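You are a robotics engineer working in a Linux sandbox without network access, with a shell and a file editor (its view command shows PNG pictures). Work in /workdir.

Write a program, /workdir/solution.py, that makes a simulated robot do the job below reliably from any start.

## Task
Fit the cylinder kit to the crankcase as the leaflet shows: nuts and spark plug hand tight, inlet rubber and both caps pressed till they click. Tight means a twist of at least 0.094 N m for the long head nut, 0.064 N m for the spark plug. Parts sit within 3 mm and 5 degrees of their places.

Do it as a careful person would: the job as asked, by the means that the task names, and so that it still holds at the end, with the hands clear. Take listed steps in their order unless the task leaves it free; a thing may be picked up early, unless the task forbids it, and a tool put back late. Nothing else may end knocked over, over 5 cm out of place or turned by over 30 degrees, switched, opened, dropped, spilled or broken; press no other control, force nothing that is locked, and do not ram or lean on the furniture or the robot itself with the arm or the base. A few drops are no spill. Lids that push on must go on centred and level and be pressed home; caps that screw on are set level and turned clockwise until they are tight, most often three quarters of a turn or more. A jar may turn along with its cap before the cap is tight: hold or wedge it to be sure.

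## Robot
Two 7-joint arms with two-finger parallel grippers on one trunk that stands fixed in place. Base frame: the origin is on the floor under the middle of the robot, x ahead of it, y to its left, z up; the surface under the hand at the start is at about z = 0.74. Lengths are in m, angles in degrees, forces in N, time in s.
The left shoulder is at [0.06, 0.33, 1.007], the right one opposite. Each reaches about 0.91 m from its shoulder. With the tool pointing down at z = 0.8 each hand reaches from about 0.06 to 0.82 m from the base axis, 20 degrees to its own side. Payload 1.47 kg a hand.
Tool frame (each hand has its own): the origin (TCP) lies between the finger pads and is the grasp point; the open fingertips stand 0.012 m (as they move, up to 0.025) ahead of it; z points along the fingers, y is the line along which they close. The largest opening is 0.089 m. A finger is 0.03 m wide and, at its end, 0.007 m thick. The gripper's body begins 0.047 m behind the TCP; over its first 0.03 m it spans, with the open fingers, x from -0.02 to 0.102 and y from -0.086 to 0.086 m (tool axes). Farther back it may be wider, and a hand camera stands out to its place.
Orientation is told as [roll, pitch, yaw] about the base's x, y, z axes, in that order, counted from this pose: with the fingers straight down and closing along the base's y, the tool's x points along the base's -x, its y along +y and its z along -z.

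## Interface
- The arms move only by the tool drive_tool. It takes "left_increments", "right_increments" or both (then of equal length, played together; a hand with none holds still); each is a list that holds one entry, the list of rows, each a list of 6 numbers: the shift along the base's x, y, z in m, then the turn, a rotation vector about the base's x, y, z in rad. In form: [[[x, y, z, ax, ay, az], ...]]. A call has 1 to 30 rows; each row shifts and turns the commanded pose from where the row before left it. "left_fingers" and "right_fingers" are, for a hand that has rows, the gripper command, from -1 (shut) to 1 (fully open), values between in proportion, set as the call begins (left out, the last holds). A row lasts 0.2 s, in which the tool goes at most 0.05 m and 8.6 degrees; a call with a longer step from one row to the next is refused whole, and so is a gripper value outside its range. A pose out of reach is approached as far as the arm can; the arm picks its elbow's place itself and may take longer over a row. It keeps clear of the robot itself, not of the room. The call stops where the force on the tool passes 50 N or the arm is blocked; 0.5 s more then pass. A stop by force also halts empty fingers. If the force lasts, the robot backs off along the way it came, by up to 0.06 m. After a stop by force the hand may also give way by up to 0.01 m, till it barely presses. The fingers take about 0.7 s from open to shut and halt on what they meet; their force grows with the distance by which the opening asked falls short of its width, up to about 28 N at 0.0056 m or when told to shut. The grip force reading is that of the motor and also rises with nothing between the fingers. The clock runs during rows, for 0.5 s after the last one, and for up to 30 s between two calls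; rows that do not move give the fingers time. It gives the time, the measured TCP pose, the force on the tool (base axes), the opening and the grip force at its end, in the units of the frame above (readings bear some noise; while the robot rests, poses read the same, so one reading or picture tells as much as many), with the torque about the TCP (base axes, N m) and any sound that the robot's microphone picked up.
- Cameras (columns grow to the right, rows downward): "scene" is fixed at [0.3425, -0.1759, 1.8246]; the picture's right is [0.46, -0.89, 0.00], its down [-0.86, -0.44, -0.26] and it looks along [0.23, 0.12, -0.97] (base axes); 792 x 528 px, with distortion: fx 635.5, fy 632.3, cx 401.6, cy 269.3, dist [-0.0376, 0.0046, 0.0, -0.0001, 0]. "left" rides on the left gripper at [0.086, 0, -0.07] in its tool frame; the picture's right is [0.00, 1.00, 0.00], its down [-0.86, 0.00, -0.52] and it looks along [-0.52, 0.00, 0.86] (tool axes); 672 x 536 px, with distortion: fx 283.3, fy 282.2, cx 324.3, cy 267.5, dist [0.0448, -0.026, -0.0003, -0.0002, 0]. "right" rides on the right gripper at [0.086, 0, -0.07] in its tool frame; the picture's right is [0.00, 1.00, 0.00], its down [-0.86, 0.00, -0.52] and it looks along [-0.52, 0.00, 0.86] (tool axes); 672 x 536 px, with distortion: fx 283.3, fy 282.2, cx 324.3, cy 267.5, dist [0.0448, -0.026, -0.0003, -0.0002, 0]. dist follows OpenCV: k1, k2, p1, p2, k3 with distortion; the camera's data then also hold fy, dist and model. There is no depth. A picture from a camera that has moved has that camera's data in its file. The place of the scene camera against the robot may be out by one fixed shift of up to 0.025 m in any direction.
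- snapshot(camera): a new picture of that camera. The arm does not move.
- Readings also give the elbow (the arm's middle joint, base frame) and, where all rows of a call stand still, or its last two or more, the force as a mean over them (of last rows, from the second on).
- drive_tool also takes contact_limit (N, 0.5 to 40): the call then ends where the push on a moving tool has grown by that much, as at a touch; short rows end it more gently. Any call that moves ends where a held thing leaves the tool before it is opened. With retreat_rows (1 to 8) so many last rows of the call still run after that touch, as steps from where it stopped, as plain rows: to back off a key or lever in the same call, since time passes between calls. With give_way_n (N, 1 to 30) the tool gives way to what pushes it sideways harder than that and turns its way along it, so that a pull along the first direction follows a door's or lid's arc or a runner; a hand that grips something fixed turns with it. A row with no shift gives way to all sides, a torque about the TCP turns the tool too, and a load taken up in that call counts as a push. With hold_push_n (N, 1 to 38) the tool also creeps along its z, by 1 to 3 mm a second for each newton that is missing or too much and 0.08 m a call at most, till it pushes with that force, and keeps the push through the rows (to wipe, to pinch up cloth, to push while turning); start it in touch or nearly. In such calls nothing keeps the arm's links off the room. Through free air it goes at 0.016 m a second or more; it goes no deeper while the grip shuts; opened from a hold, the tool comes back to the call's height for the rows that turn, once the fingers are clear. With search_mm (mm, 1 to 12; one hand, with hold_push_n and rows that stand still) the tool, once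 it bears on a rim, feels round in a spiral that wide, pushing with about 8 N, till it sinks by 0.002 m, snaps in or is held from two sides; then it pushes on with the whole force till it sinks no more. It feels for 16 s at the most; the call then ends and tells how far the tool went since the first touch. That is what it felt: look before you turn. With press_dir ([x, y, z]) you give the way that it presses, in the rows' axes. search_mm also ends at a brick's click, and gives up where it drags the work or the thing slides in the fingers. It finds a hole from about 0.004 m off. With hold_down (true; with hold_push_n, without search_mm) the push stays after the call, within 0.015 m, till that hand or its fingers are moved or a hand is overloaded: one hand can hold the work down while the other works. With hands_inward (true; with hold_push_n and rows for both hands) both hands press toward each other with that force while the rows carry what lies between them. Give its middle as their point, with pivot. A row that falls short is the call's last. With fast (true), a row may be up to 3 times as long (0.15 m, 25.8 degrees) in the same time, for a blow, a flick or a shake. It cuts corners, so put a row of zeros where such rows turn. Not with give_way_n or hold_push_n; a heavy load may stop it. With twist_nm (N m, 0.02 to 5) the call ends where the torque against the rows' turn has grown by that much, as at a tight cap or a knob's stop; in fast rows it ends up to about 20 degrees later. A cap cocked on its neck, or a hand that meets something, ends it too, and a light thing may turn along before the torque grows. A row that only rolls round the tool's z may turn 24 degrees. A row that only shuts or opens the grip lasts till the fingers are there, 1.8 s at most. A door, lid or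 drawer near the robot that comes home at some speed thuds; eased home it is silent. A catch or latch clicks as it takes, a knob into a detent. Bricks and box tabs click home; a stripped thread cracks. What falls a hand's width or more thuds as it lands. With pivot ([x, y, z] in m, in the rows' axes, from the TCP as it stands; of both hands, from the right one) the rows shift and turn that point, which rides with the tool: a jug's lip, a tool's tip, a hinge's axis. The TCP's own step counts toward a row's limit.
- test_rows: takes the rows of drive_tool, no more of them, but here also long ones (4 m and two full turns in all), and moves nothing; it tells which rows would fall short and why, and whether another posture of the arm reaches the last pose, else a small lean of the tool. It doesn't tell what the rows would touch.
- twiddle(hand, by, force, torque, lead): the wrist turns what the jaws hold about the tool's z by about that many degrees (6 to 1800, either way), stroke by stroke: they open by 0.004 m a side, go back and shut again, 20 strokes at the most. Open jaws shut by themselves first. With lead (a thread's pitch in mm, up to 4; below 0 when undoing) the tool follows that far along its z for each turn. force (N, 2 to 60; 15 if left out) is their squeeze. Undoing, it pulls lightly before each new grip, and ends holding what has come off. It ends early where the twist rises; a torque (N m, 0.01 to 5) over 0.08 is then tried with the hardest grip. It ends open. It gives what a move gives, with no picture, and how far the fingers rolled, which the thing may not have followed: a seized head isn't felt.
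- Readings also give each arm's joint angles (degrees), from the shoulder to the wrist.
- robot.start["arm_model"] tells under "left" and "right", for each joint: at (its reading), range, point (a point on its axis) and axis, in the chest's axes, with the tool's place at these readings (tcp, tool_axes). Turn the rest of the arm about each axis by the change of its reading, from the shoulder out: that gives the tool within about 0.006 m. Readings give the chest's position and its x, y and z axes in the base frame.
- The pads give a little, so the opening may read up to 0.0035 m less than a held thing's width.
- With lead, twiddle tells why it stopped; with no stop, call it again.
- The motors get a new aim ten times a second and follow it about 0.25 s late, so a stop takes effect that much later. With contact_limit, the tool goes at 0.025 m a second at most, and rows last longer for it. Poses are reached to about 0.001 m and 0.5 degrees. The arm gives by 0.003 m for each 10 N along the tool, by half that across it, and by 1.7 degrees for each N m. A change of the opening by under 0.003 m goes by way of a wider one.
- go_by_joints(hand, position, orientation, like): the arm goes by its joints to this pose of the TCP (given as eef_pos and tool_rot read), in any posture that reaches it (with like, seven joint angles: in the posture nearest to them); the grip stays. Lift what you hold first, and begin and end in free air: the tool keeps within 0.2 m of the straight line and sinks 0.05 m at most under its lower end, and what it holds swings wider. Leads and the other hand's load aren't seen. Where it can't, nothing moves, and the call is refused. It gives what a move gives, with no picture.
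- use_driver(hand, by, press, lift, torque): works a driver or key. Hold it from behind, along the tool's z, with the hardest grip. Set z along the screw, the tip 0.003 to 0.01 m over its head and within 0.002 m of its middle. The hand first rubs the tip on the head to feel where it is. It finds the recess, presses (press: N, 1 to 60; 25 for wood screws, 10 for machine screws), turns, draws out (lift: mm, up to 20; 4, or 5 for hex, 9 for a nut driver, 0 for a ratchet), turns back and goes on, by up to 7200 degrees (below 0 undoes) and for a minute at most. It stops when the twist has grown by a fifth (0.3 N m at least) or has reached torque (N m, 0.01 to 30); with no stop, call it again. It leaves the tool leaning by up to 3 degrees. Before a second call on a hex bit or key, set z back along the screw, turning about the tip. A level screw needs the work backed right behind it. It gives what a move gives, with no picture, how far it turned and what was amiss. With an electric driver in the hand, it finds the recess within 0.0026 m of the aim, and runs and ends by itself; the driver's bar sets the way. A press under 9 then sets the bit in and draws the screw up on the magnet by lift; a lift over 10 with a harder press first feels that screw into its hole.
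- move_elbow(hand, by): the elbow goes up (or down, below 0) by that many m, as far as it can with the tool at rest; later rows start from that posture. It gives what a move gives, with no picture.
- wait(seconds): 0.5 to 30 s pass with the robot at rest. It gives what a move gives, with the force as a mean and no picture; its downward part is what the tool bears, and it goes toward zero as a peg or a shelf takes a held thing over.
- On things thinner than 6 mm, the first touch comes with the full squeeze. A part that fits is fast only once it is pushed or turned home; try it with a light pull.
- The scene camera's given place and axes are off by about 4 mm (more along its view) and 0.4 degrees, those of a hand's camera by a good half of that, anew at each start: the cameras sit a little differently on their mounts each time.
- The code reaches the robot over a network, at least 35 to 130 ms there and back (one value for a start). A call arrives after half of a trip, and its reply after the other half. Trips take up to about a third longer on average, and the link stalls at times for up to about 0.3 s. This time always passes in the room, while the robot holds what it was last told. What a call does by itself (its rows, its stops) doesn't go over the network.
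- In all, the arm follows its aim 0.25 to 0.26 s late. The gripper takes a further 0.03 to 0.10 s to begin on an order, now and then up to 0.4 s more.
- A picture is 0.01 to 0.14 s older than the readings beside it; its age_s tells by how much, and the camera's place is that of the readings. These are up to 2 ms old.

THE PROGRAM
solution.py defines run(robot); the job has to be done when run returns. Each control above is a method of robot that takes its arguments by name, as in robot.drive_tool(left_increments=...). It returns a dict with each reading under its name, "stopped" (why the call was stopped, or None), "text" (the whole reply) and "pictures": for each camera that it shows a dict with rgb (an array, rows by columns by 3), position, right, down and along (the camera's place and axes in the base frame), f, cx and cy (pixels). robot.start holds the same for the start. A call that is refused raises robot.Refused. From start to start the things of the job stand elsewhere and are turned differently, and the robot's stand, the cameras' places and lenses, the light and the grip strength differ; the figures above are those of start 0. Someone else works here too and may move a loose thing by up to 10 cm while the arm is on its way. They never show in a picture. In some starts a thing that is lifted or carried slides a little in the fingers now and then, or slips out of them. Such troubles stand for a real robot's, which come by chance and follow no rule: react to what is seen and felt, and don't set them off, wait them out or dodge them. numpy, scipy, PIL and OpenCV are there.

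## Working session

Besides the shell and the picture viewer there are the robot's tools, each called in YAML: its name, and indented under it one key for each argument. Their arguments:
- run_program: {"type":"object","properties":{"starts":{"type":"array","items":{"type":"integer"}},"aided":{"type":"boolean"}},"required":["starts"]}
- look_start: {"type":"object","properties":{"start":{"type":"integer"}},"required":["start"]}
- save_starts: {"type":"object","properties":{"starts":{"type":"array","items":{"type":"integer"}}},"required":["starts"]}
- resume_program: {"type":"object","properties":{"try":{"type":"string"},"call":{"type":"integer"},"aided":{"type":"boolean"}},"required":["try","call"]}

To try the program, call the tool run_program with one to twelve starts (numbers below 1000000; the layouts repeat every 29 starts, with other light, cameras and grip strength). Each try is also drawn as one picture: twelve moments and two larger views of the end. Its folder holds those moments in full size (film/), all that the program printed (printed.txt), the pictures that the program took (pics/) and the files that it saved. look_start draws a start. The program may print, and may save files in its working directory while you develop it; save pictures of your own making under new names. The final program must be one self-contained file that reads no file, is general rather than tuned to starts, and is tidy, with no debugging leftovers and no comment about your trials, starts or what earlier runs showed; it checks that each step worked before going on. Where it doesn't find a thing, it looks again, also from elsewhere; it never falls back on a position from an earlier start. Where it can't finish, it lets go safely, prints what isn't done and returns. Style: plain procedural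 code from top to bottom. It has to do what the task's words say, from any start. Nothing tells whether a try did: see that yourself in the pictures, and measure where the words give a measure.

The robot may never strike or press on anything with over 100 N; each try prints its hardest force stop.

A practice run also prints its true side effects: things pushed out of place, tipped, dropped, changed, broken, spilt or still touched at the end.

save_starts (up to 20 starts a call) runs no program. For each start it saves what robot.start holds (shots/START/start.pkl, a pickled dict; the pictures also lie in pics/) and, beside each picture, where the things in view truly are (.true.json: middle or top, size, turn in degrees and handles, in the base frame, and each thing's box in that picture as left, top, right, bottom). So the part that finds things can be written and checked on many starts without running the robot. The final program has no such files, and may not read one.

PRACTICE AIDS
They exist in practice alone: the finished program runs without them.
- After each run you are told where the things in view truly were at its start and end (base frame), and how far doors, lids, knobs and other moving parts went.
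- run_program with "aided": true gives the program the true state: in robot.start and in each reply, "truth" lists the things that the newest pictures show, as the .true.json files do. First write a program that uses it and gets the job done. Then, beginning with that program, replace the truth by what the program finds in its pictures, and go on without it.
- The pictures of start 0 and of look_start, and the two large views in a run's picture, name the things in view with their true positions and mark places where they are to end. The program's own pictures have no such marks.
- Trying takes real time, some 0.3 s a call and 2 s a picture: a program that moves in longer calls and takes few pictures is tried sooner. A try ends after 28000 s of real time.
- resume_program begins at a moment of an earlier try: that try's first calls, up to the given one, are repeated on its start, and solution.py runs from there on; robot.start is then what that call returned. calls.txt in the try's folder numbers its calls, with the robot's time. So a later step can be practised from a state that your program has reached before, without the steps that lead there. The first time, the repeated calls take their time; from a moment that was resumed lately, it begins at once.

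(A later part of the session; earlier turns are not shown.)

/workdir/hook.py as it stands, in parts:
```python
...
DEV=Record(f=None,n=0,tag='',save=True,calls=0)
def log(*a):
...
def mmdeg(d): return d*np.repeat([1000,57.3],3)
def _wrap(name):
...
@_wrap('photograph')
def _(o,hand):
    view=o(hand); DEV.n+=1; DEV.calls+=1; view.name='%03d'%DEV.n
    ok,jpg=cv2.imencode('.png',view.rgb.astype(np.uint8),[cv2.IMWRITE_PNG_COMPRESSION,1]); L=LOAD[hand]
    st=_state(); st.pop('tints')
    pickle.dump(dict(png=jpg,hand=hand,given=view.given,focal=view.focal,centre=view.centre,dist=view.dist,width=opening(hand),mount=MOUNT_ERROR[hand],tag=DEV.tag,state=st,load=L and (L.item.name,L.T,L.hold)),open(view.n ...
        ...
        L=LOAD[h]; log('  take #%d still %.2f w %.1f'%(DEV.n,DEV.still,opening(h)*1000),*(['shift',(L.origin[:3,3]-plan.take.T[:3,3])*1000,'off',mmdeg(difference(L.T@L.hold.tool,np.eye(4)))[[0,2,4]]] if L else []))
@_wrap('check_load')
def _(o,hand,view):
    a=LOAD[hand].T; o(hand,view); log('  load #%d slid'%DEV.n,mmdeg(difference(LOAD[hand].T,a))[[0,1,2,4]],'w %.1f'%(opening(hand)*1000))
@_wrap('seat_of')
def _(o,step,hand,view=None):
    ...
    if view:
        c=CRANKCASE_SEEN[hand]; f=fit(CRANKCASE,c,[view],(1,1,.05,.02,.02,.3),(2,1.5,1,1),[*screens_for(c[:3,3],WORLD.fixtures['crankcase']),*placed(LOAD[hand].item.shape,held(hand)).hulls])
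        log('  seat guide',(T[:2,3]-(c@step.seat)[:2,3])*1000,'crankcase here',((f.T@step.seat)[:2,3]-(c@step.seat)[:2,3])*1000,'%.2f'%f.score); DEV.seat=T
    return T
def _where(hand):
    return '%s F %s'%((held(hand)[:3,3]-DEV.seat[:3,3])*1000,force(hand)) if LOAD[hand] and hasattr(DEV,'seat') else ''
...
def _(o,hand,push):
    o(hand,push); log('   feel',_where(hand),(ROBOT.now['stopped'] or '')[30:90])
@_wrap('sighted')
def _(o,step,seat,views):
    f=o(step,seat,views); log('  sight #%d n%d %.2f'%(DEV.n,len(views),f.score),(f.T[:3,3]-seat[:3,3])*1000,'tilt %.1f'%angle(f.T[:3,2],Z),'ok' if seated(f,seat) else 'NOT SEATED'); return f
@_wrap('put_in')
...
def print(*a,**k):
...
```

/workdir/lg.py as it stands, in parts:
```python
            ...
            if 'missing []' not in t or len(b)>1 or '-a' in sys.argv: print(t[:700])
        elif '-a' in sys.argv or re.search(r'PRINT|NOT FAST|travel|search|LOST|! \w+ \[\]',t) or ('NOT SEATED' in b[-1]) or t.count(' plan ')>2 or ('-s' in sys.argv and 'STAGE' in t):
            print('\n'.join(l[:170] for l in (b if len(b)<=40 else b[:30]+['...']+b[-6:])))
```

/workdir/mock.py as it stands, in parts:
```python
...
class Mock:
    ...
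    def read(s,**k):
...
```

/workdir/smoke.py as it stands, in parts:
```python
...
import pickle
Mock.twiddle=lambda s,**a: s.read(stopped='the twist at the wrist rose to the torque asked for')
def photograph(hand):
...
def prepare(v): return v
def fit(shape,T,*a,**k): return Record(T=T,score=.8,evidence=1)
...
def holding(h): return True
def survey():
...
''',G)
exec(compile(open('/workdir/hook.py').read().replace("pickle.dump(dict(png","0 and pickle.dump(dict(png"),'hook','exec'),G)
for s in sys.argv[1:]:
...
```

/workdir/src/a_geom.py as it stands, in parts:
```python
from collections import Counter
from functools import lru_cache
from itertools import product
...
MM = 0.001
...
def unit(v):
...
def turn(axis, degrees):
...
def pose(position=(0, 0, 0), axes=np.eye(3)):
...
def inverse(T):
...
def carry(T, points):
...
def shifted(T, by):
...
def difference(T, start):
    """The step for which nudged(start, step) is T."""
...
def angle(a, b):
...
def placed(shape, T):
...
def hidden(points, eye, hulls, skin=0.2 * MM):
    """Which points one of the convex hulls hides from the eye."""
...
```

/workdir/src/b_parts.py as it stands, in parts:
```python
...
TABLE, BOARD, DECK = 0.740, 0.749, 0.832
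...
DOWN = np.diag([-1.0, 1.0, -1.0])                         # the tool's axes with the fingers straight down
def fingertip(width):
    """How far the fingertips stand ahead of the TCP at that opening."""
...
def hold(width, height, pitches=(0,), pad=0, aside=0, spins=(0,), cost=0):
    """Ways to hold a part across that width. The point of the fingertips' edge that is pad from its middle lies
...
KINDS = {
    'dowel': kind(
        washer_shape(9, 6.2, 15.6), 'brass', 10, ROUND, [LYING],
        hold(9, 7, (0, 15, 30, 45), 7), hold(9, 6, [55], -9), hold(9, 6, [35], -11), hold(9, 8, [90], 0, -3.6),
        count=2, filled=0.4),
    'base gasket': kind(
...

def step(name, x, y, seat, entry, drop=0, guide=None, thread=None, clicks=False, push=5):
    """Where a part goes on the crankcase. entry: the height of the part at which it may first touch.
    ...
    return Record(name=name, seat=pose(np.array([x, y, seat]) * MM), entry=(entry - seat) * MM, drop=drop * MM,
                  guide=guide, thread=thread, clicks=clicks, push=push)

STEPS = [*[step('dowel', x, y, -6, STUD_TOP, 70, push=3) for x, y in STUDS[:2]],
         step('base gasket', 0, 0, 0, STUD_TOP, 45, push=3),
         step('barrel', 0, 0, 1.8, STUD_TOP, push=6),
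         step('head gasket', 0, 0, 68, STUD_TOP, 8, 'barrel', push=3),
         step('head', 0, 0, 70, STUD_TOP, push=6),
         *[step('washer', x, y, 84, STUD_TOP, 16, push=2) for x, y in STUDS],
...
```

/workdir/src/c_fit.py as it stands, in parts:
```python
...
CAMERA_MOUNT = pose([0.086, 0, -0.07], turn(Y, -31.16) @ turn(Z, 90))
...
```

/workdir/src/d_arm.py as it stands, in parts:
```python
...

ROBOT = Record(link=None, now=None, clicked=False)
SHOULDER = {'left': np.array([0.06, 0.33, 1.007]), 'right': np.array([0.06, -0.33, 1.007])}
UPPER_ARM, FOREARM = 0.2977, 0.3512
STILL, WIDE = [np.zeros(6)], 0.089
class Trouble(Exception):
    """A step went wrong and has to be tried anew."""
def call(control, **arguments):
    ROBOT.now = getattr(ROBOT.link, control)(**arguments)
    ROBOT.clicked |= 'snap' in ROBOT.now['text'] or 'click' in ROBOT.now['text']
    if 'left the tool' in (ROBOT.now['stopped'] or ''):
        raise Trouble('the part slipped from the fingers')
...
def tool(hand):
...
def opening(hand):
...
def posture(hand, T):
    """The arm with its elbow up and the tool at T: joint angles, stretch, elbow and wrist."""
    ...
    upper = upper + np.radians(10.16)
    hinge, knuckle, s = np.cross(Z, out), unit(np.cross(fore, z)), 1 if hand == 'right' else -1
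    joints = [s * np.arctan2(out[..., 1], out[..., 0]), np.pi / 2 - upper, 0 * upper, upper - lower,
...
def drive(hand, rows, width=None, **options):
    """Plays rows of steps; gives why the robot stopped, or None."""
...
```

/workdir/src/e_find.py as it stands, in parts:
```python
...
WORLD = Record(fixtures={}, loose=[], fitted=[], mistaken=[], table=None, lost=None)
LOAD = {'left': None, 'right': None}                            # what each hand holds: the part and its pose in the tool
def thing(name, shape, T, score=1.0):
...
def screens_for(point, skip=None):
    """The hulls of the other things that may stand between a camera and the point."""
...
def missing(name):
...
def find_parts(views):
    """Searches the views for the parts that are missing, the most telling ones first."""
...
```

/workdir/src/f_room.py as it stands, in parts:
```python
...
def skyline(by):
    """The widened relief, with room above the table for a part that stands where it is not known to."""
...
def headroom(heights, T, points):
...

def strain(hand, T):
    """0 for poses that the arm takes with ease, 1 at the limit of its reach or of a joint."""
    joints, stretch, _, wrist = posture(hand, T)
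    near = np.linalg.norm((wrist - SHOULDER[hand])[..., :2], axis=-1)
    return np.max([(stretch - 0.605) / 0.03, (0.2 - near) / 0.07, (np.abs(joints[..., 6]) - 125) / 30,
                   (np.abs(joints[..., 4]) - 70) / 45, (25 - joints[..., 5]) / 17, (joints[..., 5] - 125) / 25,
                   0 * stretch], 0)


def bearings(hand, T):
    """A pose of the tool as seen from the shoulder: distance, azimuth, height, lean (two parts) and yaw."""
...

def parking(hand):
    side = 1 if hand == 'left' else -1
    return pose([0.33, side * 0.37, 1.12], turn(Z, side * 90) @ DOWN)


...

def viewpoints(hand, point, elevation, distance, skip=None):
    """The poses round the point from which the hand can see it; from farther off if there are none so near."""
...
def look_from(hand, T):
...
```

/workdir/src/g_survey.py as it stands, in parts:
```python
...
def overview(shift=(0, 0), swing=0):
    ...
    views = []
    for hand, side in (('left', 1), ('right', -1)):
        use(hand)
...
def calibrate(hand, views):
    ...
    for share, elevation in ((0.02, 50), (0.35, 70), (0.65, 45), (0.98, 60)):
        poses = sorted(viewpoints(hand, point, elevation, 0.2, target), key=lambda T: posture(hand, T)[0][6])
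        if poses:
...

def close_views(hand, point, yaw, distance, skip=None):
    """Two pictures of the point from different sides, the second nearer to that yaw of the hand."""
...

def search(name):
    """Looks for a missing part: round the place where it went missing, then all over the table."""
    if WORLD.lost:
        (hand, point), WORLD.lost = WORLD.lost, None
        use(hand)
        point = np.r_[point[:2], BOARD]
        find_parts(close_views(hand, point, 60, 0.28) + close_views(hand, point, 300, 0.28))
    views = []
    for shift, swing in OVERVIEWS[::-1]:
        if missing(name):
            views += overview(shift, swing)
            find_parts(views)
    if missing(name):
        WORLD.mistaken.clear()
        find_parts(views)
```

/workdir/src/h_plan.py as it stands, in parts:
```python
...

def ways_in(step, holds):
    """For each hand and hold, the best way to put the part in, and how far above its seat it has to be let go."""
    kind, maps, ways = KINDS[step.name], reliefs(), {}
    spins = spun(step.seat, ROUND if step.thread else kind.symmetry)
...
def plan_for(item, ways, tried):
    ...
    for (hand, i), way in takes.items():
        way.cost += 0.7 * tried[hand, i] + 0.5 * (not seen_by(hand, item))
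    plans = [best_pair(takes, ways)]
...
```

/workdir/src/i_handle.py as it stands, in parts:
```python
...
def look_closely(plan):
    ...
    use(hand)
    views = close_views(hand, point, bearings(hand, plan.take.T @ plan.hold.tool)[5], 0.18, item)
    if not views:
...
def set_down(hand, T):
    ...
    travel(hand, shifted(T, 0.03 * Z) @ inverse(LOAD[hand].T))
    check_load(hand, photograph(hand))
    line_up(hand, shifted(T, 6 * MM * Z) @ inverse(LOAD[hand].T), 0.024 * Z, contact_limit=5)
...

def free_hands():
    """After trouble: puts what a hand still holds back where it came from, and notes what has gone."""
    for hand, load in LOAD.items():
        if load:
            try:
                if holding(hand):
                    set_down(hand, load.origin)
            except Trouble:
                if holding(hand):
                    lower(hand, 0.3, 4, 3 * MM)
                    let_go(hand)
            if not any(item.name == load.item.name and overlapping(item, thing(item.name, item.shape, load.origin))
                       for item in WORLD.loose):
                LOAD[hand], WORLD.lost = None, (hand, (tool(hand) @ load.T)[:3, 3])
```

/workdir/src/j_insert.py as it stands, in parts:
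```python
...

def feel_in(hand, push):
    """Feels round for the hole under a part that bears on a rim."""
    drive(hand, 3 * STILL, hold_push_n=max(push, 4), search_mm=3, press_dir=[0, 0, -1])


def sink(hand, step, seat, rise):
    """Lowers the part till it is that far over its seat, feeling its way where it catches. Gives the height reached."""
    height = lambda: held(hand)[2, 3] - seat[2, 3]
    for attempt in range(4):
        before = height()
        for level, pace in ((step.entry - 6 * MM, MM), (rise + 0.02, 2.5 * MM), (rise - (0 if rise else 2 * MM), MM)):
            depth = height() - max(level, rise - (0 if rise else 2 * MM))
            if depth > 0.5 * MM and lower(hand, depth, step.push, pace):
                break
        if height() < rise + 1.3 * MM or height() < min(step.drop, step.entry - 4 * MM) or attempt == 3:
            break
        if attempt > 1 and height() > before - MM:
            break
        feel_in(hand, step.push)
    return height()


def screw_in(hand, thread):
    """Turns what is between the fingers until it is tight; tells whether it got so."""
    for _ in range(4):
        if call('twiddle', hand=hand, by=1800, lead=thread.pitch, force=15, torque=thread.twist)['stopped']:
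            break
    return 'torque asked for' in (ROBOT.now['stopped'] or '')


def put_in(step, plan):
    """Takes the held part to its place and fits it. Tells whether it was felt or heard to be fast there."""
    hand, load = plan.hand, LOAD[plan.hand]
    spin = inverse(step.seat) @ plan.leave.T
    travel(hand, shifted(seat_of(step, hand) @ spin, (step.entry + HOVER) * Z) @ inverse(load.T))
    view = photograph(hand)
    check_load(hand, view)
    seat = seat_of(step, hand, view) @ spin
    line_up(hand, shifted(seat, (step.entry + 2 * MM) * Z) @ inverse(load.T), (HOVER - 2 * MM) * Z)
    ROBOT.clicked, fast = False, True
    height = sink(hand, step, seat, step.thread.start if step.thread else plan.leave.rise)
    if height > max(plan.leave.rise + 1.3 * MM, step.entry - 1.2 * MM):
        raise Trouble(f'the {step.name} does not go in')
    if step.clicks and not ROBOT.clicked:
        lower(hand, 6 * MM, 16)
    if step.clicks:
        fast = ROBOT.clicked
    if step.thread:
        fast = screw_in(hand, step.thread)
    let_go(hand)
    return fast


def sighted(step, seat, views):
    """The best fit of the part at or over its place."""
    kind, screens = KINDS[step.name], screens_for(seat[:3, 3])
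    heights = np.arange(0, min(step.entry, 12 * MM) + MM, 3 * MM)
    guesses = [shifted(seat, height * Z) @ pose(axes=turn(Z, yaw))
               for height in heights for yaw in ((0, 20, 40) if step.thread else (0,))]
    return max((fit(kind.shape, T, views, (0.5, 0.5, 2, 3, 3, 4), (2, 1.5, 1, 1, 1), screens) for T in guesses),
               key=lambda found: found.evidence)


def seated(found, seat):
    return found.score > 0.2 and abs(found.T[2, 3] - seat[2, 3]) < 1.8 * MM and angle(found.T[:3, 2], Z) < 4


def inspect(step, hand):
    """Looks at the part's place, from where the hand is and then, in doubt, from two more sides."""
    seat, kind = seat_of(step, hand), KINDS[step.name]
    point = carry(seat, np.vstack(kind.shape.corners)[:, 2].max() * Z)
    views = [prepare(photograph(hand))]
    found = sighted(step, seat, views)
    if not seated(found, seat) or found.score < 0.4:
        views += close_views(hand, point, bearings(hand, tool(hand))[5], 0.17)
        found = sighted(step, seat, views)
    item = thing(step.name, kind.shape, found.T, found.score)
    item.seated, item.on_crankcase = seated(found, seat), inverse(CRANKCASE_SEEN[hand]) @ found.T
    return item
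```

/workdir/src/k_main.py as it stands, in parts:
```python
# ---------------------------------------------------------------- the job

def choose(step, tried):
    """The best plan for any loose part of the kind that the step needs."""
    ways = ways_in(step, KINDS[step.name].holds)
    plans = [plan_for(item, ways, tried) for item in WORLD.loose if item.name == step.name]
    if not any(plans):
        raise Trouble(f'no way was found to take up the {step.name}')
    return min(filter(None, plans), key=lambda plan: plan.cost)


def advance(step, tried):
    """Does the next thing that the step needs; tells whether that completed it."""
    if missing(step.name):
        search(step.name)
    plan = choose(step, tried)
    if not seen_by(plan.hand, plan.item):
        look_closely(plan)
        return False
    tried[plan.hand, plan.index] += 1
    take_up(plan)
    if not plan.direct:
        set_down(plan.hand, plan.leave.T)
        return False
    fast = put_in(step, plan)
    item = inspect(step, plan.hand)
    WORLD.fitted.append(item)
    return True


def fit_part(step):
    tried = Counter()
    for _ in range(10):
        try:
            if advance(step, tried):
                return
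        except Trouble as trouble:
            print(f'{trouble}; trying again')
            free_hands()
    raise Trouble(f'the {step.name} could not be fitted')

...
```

```bash
cd /workdir && cat > ed.py <<'EOF'
def sub(f,a,b,n=1):
    f='/workdir/src/'+f if not f.startswith('/') else f
    s=open(f).read(); assert a in s,(f,a); open(f,'w').write(s.replace(a,b) if n==0 else s.replace(a,b,n))
def redef(f,name,new):
    """replace the top-level def of that name"""
    import re
    f='/workdir/src/'+f; s=open(f).read(); m=re.search(r'^def %s\(.*?(?=\n\n\n|\Z)'%name,s,re.S|re.M); assert m,(f,name)
    tail=s[m.end():]; open(f,'w').write(s[:m.start()]+new.strip('\n')+(tail if tail else '\n') if new.strip() else s[:m.start()]+tail.lstrip('\n'))
EOF
python3 - <<'EOF'
from ed import *
sub('a_geom.py','from functools import','from contextlib import suppress\nfrom functools import')
sub('d_arm.py',"ROBOT = Record(link=None, now=None, clicked=False)","ROBOT = Record(link=None, now=None, clicked=False, popped=False)")
sub('d_arm.py',"""    ROBOT.clicked |= 'snap' in ROBOT.now['text'] or 'click' in ROBOT.now['text']
""","""    heard = ROBOT.now['text'].partition('heard:')[2].split('\\n')[0]
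    ROBOT.clicked = (ROBOT.clicked or 'snap' in heard or 'click' in heard) and 'pop' not in heard
    ROBOT.popped |= 'pop' in heard
""")
redef('f_room.py','strain','''
def strain(hand, T):
    """0 for poses that the arm takes with ease, 1 at the limit of its reach, of a joint or of its side of the table."""
    joints, stretch, _, wrist = posture(hand, T)
    near = np.linalg.norm((wrist - SHOULDER[hand])[..., :2], axis=-1)
    across = np.maximum(-SIDE[hand] * wrist[..., 1], -SIDE[hand] * T[..., 1, 3] - 0.05)
    return np.max([(stretch - 0.605) / 0.03, (0.2 - near) / 0.07, (np.abs(joints[..., 6]) - 125) / 30,
                   (np.abs(joints[..., 4]) - 70) / 45, (25 - joints[..., 5]) / 17, (joints[..., 5] - 125) / 25,
                   (across - 0.05) / 0.15, 0 * stretch], 0)
''')
sub('d_arm.py',"SHOULDER = {'left': np.array([0.06, 0.33, 1.007]), 'right': np.array([0.06, -0.33, 1.007])}","SIDE = {'left': 1, 'right': -1}\nSHOULDER = {hand: np.array([0.06, side * 0.33, 1.007]) for hand, side in SIDE.items()}")
sub('d_arm.py',"1 if hand == 'right' else -1","-SIDE[hand]")
sub('g_survey.py',"for hand, side in (('left', 1), ('right', -1)):","for hand, side in SIDE.items():")
redef('f_room.py','parking','''
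def parking(hand):
    return pose([0.28, SIDE[hand] * 0.44, 1.12], turn(Z, SIDE[hand] * 110) @ DOWN)
''')
redef('f_room.py','viewpoints','''
def viewpoints(hand, points, elevation, distance, skip=None):
    """The poses from which the hand sees most of the points; from farther off if there are none so near."""
    point = points.mean(0)
    heights, body, screens = skyline(20), hand_points(hand, WIDE), screens_for(point, skip)
    for farther in (0, 0.04, 0.09, 0.15):
        poses = np.array([looking(point, yaw, elevation, distance + farther) for yaw in range(0, 360, 15)])
        poses = poses[(headroom(heights, poses, body) > 0.01) & (strain(hand, poses) < 0.9)]
        if len(poses) > 2:
            break
    shown = np.array([np.mean(~hidden(points, carry(T, CAMERA_MOUNT[:3, 3]), screens)) for T in poses])
    return list(poses[shown >= 0.8 * shown.max(initial=0)])
''')
sub('g_survey.py',"viewpoints(hand, point, elevation, 0.2, target)","viewpoints(hand, point[None], elevation, 0.2, target)")
redef('g_survey.py','close_views','''
def close_views(hand, points, yaw, distance, skip=None, elevations=(50, 68, 40, 30)):
    """Two pictures of the points from different sides, the second nearer to that yaw of the hand."""
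    views = []
    for aside, elevation in zip((95, 45, 70, 0), elevations):
        poses = viewpoints(hand, np.reshape(points, (-1, 3)), elevation, distance, skip) if len(views) < 2 else []
        if poses:
            wanted = yaw + (aside if yaw < 180 else -aside)
            with suppress(Trouble):
                views.append(look_from(hand, min(poses, key=lambda T: abs(bearings(hand, T)[5] - wanted))))
    return views
''')
redef('g_survey.py','search','''
def search(name):
    """Looks for a missing part: round the place where it went missing, then all over the table."""
    views = []
    if WORLD.lost:
        (hand, point), WORLD.lost = WORLD.lost, None
        use(hand)
        for yaw in (190, 350):
            views += close_views(hand, np.r_[point[:2], BOARD], yaw, 0.28)
    for shift, swing in OVERVIEWS[::-1]:
        if views:
            find_parts(views)
        if not missing(name):
            return
        views += overview(shift, swing)
    WORLD.mistaken.clear()
    find_parts(views)
''')
sub('h_plan.py',"def ways_in(step, holds):","def ways_in(step, holds, *skip):")
sub('h_plan.py',"kind, maps, ways = KINDS[step.name], reliefs(), {}","kind, maps, ways = KINDS[step.name], reliefs(*skip), {}")
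sub('h_plan.py',"way.cost += 0.7 * tried[hand, i] +","way.cost += 0.5 * tried[hand, i] + 0.3 * tried[hand] +")
sub('b_parts.py',"thread=None, clicks=False, push=5):","thread=None, clicks=False, push=5, play=1):")
sub('b_parts.py',"""    thread: pitch, twist and the height at which it takes. push: the force with which it is put in.\"\"\"""","""    thread: pitch, twist and the height at which it takes. push: the force with which it is put in.
    play: how far aside it may be when it is let go.\"\"\"""")
sub('b_parts.py',"clicks=clicks, push=push)","clicks=clicks, push=push, play=play * MM)")
sub('b_parts.py',"STUD_TOP, 45, push=3)","STUD_TOP, 45, push=3, play=0.5)")
sub('b_parts.py',"STUD_TOP, 8, 'barrel', push=3)","STUD_TOP, 8, 'barrel', push=3, play=0.4)")
redef('i_handle.py','check_load','''
def check_load(hand):
    """Measures from a picture how far the part has slid or swung between the pads. Gives the picture."""
    load, view = LOAD[hand], photograph(hand)
    if not holding(hand):
        raise Trouble('the part slipped from the fingers')
    pads = tool(hand) @ pose([0, 0, fingertip(load.hold.width) - 5 * MM])
    own = inverse(pads) @ held(hand)
    shape, across = placed(load.item.shape, own), unit(np.cross(pads[:3, 1], Z))
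    axes, screens = np.c_[across, pads[:3, 1], np.cross(across, pads[:3, 1])], screens_for(held(hand)[:3, 3])
    firm = fit(shape, pads, [view], (0.15, 0.15, 0.4, 0.1, 0.1, 0.1), (1.5, 1, 1), screens, axes)
    moves = [pose(-slid * MM * pads[2, :3]) for slid in (0, 2.5, 5, 7.5, 10)] + [pose(axes=turn(Y, a)) for a in (-12, -6, 6, 12)]
    loose = max((fit(shape, pads @ move, [view], (0.4, 0.15, 2, 0.2, 3, 0.2), (2, 1.5, 1, 1, 1), screens, axes) for move in moves),
                key=lambda found: found.evidence)
    slid, swung = pads[2, 3] - loose.T[2, 3], angle(loose.T[:3, 2], pads[:3, 2])
    if loose.evidence > 1.15 * max(firm.evidence, 0) + 4 and (slid > 0.7 * MM or slid < -2 * MM or swung > 3):
        load.T = inverse(tool(hand)) @ loose.T @ own
    return view
''')
sub('i_handle.py',"check_load(hand, photograph(hand))","check_load(hand)")
sub('i_handle.py',"close_views(hand, point, bearings","close_views(hand, point, bearings")
redef('i_handle.py','free_hands','''
def free_hands():
    """After trouble: puts what a hand still holds back where it came from, and notes where a part went missing."""
    for hand in LOAD:
        for _ in range(2):
            if LOAD[hand] and holding(hand):
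                with suppress(Trouble):
                    set_down(hand, LOAD[hand].origin)
        if LOAD[hand]:
            WORLD.lost = hand, held(hand)[:3, 3]
            with suppress(Trouble):
                if holding(hand):
                    lower(hand, 0.3, 4, 3 * MM)
                    let_go(hand)
            LOAD[hand] = None
''')
redef('j_insert.py','feel_in','''
def feel_in(hand, push):
    """Feels round for the hole under a part that bears on a rim; tells whether the part is then held in it."""
    return 'sank' in (drive(hand, 3 * STILL, hold_push_n=max(push, 4), search_mm=3, press_dir=[0, 0, -1]) or '')
''')
redef('j_insert.py','sink','''
def sink(hand, step, seat, rise):
    """Lowers the part till it is that far over its seat or bears there, feeling its way where it catches.
    Tells whether it is in."""
    height = lambda: held(hand)[2, 3] - seat[2, 3]
    end = rise if rise and not step.thread else rise - 2.5 * MM
    far_enough = max(rise + (2.8 if step.clicks else 1.1) * MM, min(step.drop, step.entry - 4 * MM))
    for _ in range(3):
        for level, pace, more in ((step.entry - 4 * MM, MM, 0), (end + 0.018, 2.5 * MM, 5), (end, MM, 2)):
            depth = height() - max(level, end)
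            if depth > 0.5 * MM and lower(hand, depth, step.push + more, pace):
                break
        if height() < far_enough:
            return True
        before, caught = height(), feel_in(hand, step.push)
        if height() < far_enough or height() > before - MM:
            break
    return height() < max(far_enough, step.entry + (1 if caught else -3) * MM)


def centre_over(hand, seat, play):
    """Bobs the hand until the part comes to rest right over its seat."""
    for _ in range(8):
        miss = (seat - held(hand))[:3, 3] * [1, 1, 0]
        if np.linalg.norm(miss) > play:
            drive(hand, [np.r_[0.4 * miss + 1.5 * MM * Z, 0, 0, 0], np.r_[-1.5 * MM * Z, 0, 0, 0]] + STILL)
''')
redef('j_insert.py','screw_in','''
def screw_in(hand, thread):
    """Turns the part until the twist is reached. One that gets tight far too soon is taken off again."""
    rolled = 0
    for _ in range(5):
        reply = call('twiddle', hand=hand, by=1800, lead=thread.pitch, force=15, torque=thread.twist)
        rolled += reply['fingers rolled']
        if 'torque asked for' in (reply['stopped'] or ''):
            if rolled / 360 * thread.pitch * MM > 3.5 * MM:
                return True
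            call('twiddle', hand=hand, by=-min(rolled + 720, 1800), lead=-thread.pitch, force=25)
            raise Trouble('the thread did not run freely')
    return False
''')
redef('j_insert.py','put_in','''
def put_in(step, plan):
    """Takes the held part to its place and fits it. Tells whether it was felt or heard to be fast there."""
    hand, load = plan.hand, LOAD[plan.hand]
    spin = inverse(step.seat) @ plan.leave.T
    travel(hand, shifted(seat_of(step, hand) @ spin, (step.entry + HOVER) * Z) @ inverse(load.T))
    seat = seat_of(step, hand, check_load(hand)) @ spin
    if angle((load.T @ load.hold.tool)[:3, 2], Z) > (4 if step.thread else 10):
        raise Trouble(f'the {step.name} has swung between the fingers')
    line_up(hand, shifted(seat, (step.entry + 2 * MM) * Z) @ inverse(load.T), (HOVER - 2 * MM) * Z, contact_limit=6)
    ROBOT.clicked = False
    if not sink(hand, step, seat, step.thread.start if step.thread else plan.leave.rise):
        raise Trouble(f'the {step.name} does not go in')
    if step.drop and step.play < MM or plan.leave.rise > step.entry:
        centre_over(hand, seat, min(step.play, 0.5 * MM))
    for _ in range(2):
        if step.clicks and not ROBOT.clicked:
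            lower(hand, 6 * MM, 16)
    tight = screw_in(hand, step.thread) if step.thread else True
    let_go(hand)
    return ROBOT.clicked if step.clicks else tight


def press_home(step, item):
    """Presses the part from above with shut fingers."""
    presses = hold(0, np.vstack(item.shape.corners)[:, 2].max() / MM, (0, 15, 25), spins=range(0, 180, 30))
    ways = ways_in(step, presses, item)
    if not ways:
        raise Trouble(f'the {step.name} cannot be pressed from above')
    hand, i = min(ways, key=lambda key: ways[key].cost)
    top = seat_of(step, hand) @ inverse(step.seat) @ ways[hand, i].T @ presses[i].tool
    use(hand)
    travel(hand, shifted(top, 0.025 * Z), 0)
    line_up(hand, shifted(top, 0.01 * Z), 0.015 * Z, contact_limit=6)
    lower(hand, 0.025, 22)
    lift(hand, 0.025)
''')
redef('j_insert.py','seated','''
def seated(step, found, seat):
    high = abs(found.T[2, 3] - seat[2, 3]) > (2.5 if step.thread else 2) * MM
    return found.score > 0.18 and not high and angle(found.T[:3, 2], Z) < 4.5
''')
redef('j_insert.py','inspect','''
def inspect(step, hand):
    """Looks at the part's place: from where the hand is and, as long as there is doubt, from other sides."""
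    seat, kind = seat_of(step, hand), KINDS[step.name]
    points = carry(seat, kind.shape.edges[::len(kind.shape.edges) // 60 + 1, :3])
    views = [prepare(photograph(hand))]
    found = sighted(step, seat, views)
    for yaw, sure in ((bearings(hand, tool(hand))[5], 0.4), (190, 0.18)):
        if not seated(step, found, seat) or found.score < sure:
            views += close_views(hand, points, yaw, 0.17, elevations=(55, 70, 45, 35))
            found = sighted(step, seat, views)
    item = thing(step.name, kind.shape, found.T, found.score)
    item.seated, item.on_crankcase = seated(step, found, seat), inverse(CRANKCASE_SEEN[hand]) @ found.T
    return item
''')
sub('j_insert.py',"if step.drop and step.play < MM or plan.leave.rise > step.entry:\n        centre_over(hand, seat, min(step.play, 0.5 * MM))","if step.play or plan.leave.rise > step.entry:\n        centre_over(hand, seat, step.play or 0.4 * MM)")
sub('b_parts.py',"push=5, play=1):","push=5, play=0):")
sub('b_parts.py',"play: how far aside it may be when it is let go.","play: how far aside it may be when it is let go, if nothing guides it yet.")
open('src/k_main.py','w').write('''# ---------------------------------------------------------------- the job

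def choose(step, tried):
    """The best plan for any loose part of the kind that the step needs."""
    ways = ways_in(step, KINDS[step.name].holds)
    plans = [plan_for(item, ways, tried) for item in WORLD.loose if item.name == step.name]
    if not any(plans):
        raise Trouble(f'no {step.name} was found that can be taken up')
    return min(filter(None, plans), key=lambda plan: plan.cost)


def confirm(step, hand, fast):
    """Tells whether the part is home. One that is at its place but not home counts as loose again."""
    item = inspect(step, hand)
    if item.seated and step.clicks and not fast:
        press_home(step, item)
        fast = True
    if item.seated and (fast or not step.thread):
        WORLD.fitted.append(item)
        return True
    if item.score > 0.25:
        WORLD.loose.append(item)
    else:
        WORLD.lost = hand, item.T[:3, 3]
    return False


def advance(step, tried):
    """Does the next thing that the step needs; tells whether that completed it."""
    if WORLD.lost and np.linalg.norm((WORLD.lost[1] - seat_of(step, WORLD.lost[0])[:3, 3])[:2]) < 0.03:
        (hand, _), WORLD.lost = WORLD.lost, None
        if confirm(step, hand, False):
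            return True
    if missing(step.name):
        search(step.name)
    plan = choose(step, tried)
    try:
        if not seen_by(plan.hand, plan.item):
            look_closely(plan)
            return False
        tried[plan.hand, plan.index] += 1
        take_up(plan)
        if plan.direct:
            return confirm(step, plan.hand, put_in(step, plan))
        set_down(plan.hand, plan.leave.T)
        return False
    except Trouble:
        tried[plan.hand] += 1
        raise


def fit_part(step):
    tried = Counter()
    for _ in range(14):
        try:
            if advance(step, tried):
                return
        except Trouble as trouble:
            print(f'{step.name}: {trouble}; trying again')
            free_hands()
    raise Trouble(f'the {step.name} could not be fitted')


def run(robot):
    ROBOT.link, ROBOT.now = robot, robot.start
    try:
        take_stand()
        survey()
        for step in STEPS:
            fit_part(step)
        for step, item in zip(STEPS, WORLD.fitted):
            if step.clicks and ROBOT.popped and step.name != 'inlet rubber':
                press_home(step, item)
    except Trouble as trouble:
        print(f'Stopped: {trouble}. Not fitted:', ', '.join(step.name for step in STEPS[len(WORLD.fitted):]))
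    for hand in SHOULDER:
        with suppress(Trouble):
            travel(hand, parking(hand))
''')
H='/workdir/hook.py'
sub(H,"""def _(o,hand,view):
    a=LOAD[hand].T; o(hand,view); log('  load #%d slid'%DEV.n,mmdeg(difference(LOAD[hand].T,a))[[0,1,2,4]],'w %.1f'%(opening(hand)*1000))""","""def _(o,hand):
    a=LOAD[hand].T; v=o(hand)
    if a is not LOAD[hand].T: log('  load #%d SLID'%DEV.n,mmdeg(difference(LOAD[hand].T,a))[[0,1,2,4]],'w %.1f'%(opening(hand)*1000))
    return v""")
sub(H,"    o(hand,push); log('   feel',_where(hand),(ROBOT.now['stopped'] or '')[30:90])","    r=o(hand,push); log('   feel',_where(hand),(ROBOT.now['stopped'] or '')[30:70]); return r\n@_wrap('centre_over')\ndef _(o,hand,seat,play):\n    n=DEV.calls; o(hand,seat,play); log('   centre',DEV.calls-n,_where(hand))\n@_wrap('press_home')\ndef _(o,step,item):\n    log('  PRESS',step.name); o(step,item)")
sub(H,"seated(f,seat)","seated(step,f,seat)")
s=open(H).read(); i=s.index("        c=CRANKCASE_SEEN[hand]; f=fit("); j=s.index("    return T\ndef _where")
open(H,'w').write(s[:i]+"        DEV.seat=T\n"+s[j:])
sub('/workdir/smoke.py',"s.read(stopped=","s.read(**{'fingers rolled':2000},stopped=")
sub('/workdir/lg.py',"r'PRINT|","r'PRINT|PRESS|pop|thud|crack|")
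EOF
export OMP_NUM_THREADS=1 OPENBLAS_NUM_THREADS=1; python3 smoke.py 40; grep -E "PRINT|travel|PRESS" /tmp/smoke/log.txt; tail -12 /tmp/smoke/log.txt
```

```text
40 sim time 827.6000000000337 calls 582 pics 95
 644   PRESS plug cap
 751   PRESS inlet rubber
 807   PRESS inlet cap
 765 == 18 inlet cap call 540
 773   look l #92 was 0.37 now 0.80 [437.1 -88.9 740.4] y-1 t0.0 moved [ 0.1 -0.   0. ] 
 773   plan l hold 0 cost 0.6 tilt 0>0 rise 0
 786   take #93 still 0.80 w 28.1 shift [0. 0. 0.] off [ 0. -0.  0.]
 798    lower 6  [0.  0.  5.6] F [0. 0. 0.]
 800    lower 8  [ 0.   0.  -2.5] F [0. 0. 0.]
 802    lower 6  [ 0.   0.  -8.5] F [0. 0. 0.]
 804    lower 6  [  0.    0.  -14.5] F [0. 0. 0.]
 807   NOT FAST
 807   sight #95 n1 0.80 [0. 0. 0.] tilt 0.1 ok
 807   PRESS inlet cap
 819    lower 25  
```

```bash
cd /workdir && ls && wc -l src/*.py hook.py && cat mk.sh
```

```text
c1.py
c2.py
cam.py
cat.py
dev.py
ed.py
f1.py
f2.py
f3.py
f4.py
f5.py
f6.py
g1.py
hook.py
lg.py
lib0.py
lib1.py
m1.py
m10.py
m11.py
m12.py
m13.py
m2.pkl
m2.py
m3.pkl
m3.py
m4.py
m5.py
m6.py
m7.py
m8.py
m9.py
mk.sh
mock.py
o1.txt
o2.txt
p1.py
pics
runs
sh.py
sheet.py
shots
smoke.py
solution.py
src
start0
t1.py
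t2.py
t3.py
tab.py
truthlib.py
v
w
x1.py
x2.py
x3.py
x4.py
x5.py
x6.py
x7.py
xlib.py
  158 src/a_geom.py
  158 src/b_parts.py
  119 src/c_fit.py
  124 src/d_arm.py
  302 src/e_find.py
  176 src/f_room.py
   97 src/g_survey.py
  144 src/h_plan.py
  156 src/i_handle.py
  129 src/j_insert.py
   78 src/k_main.py
  105 hook.py
 1746 total
#!/bin/bash
# experiment build: src pieces + hooks + given file
cd /workdir; cat src/[a-y]_*.py hook.py "$@" > solution.py
```

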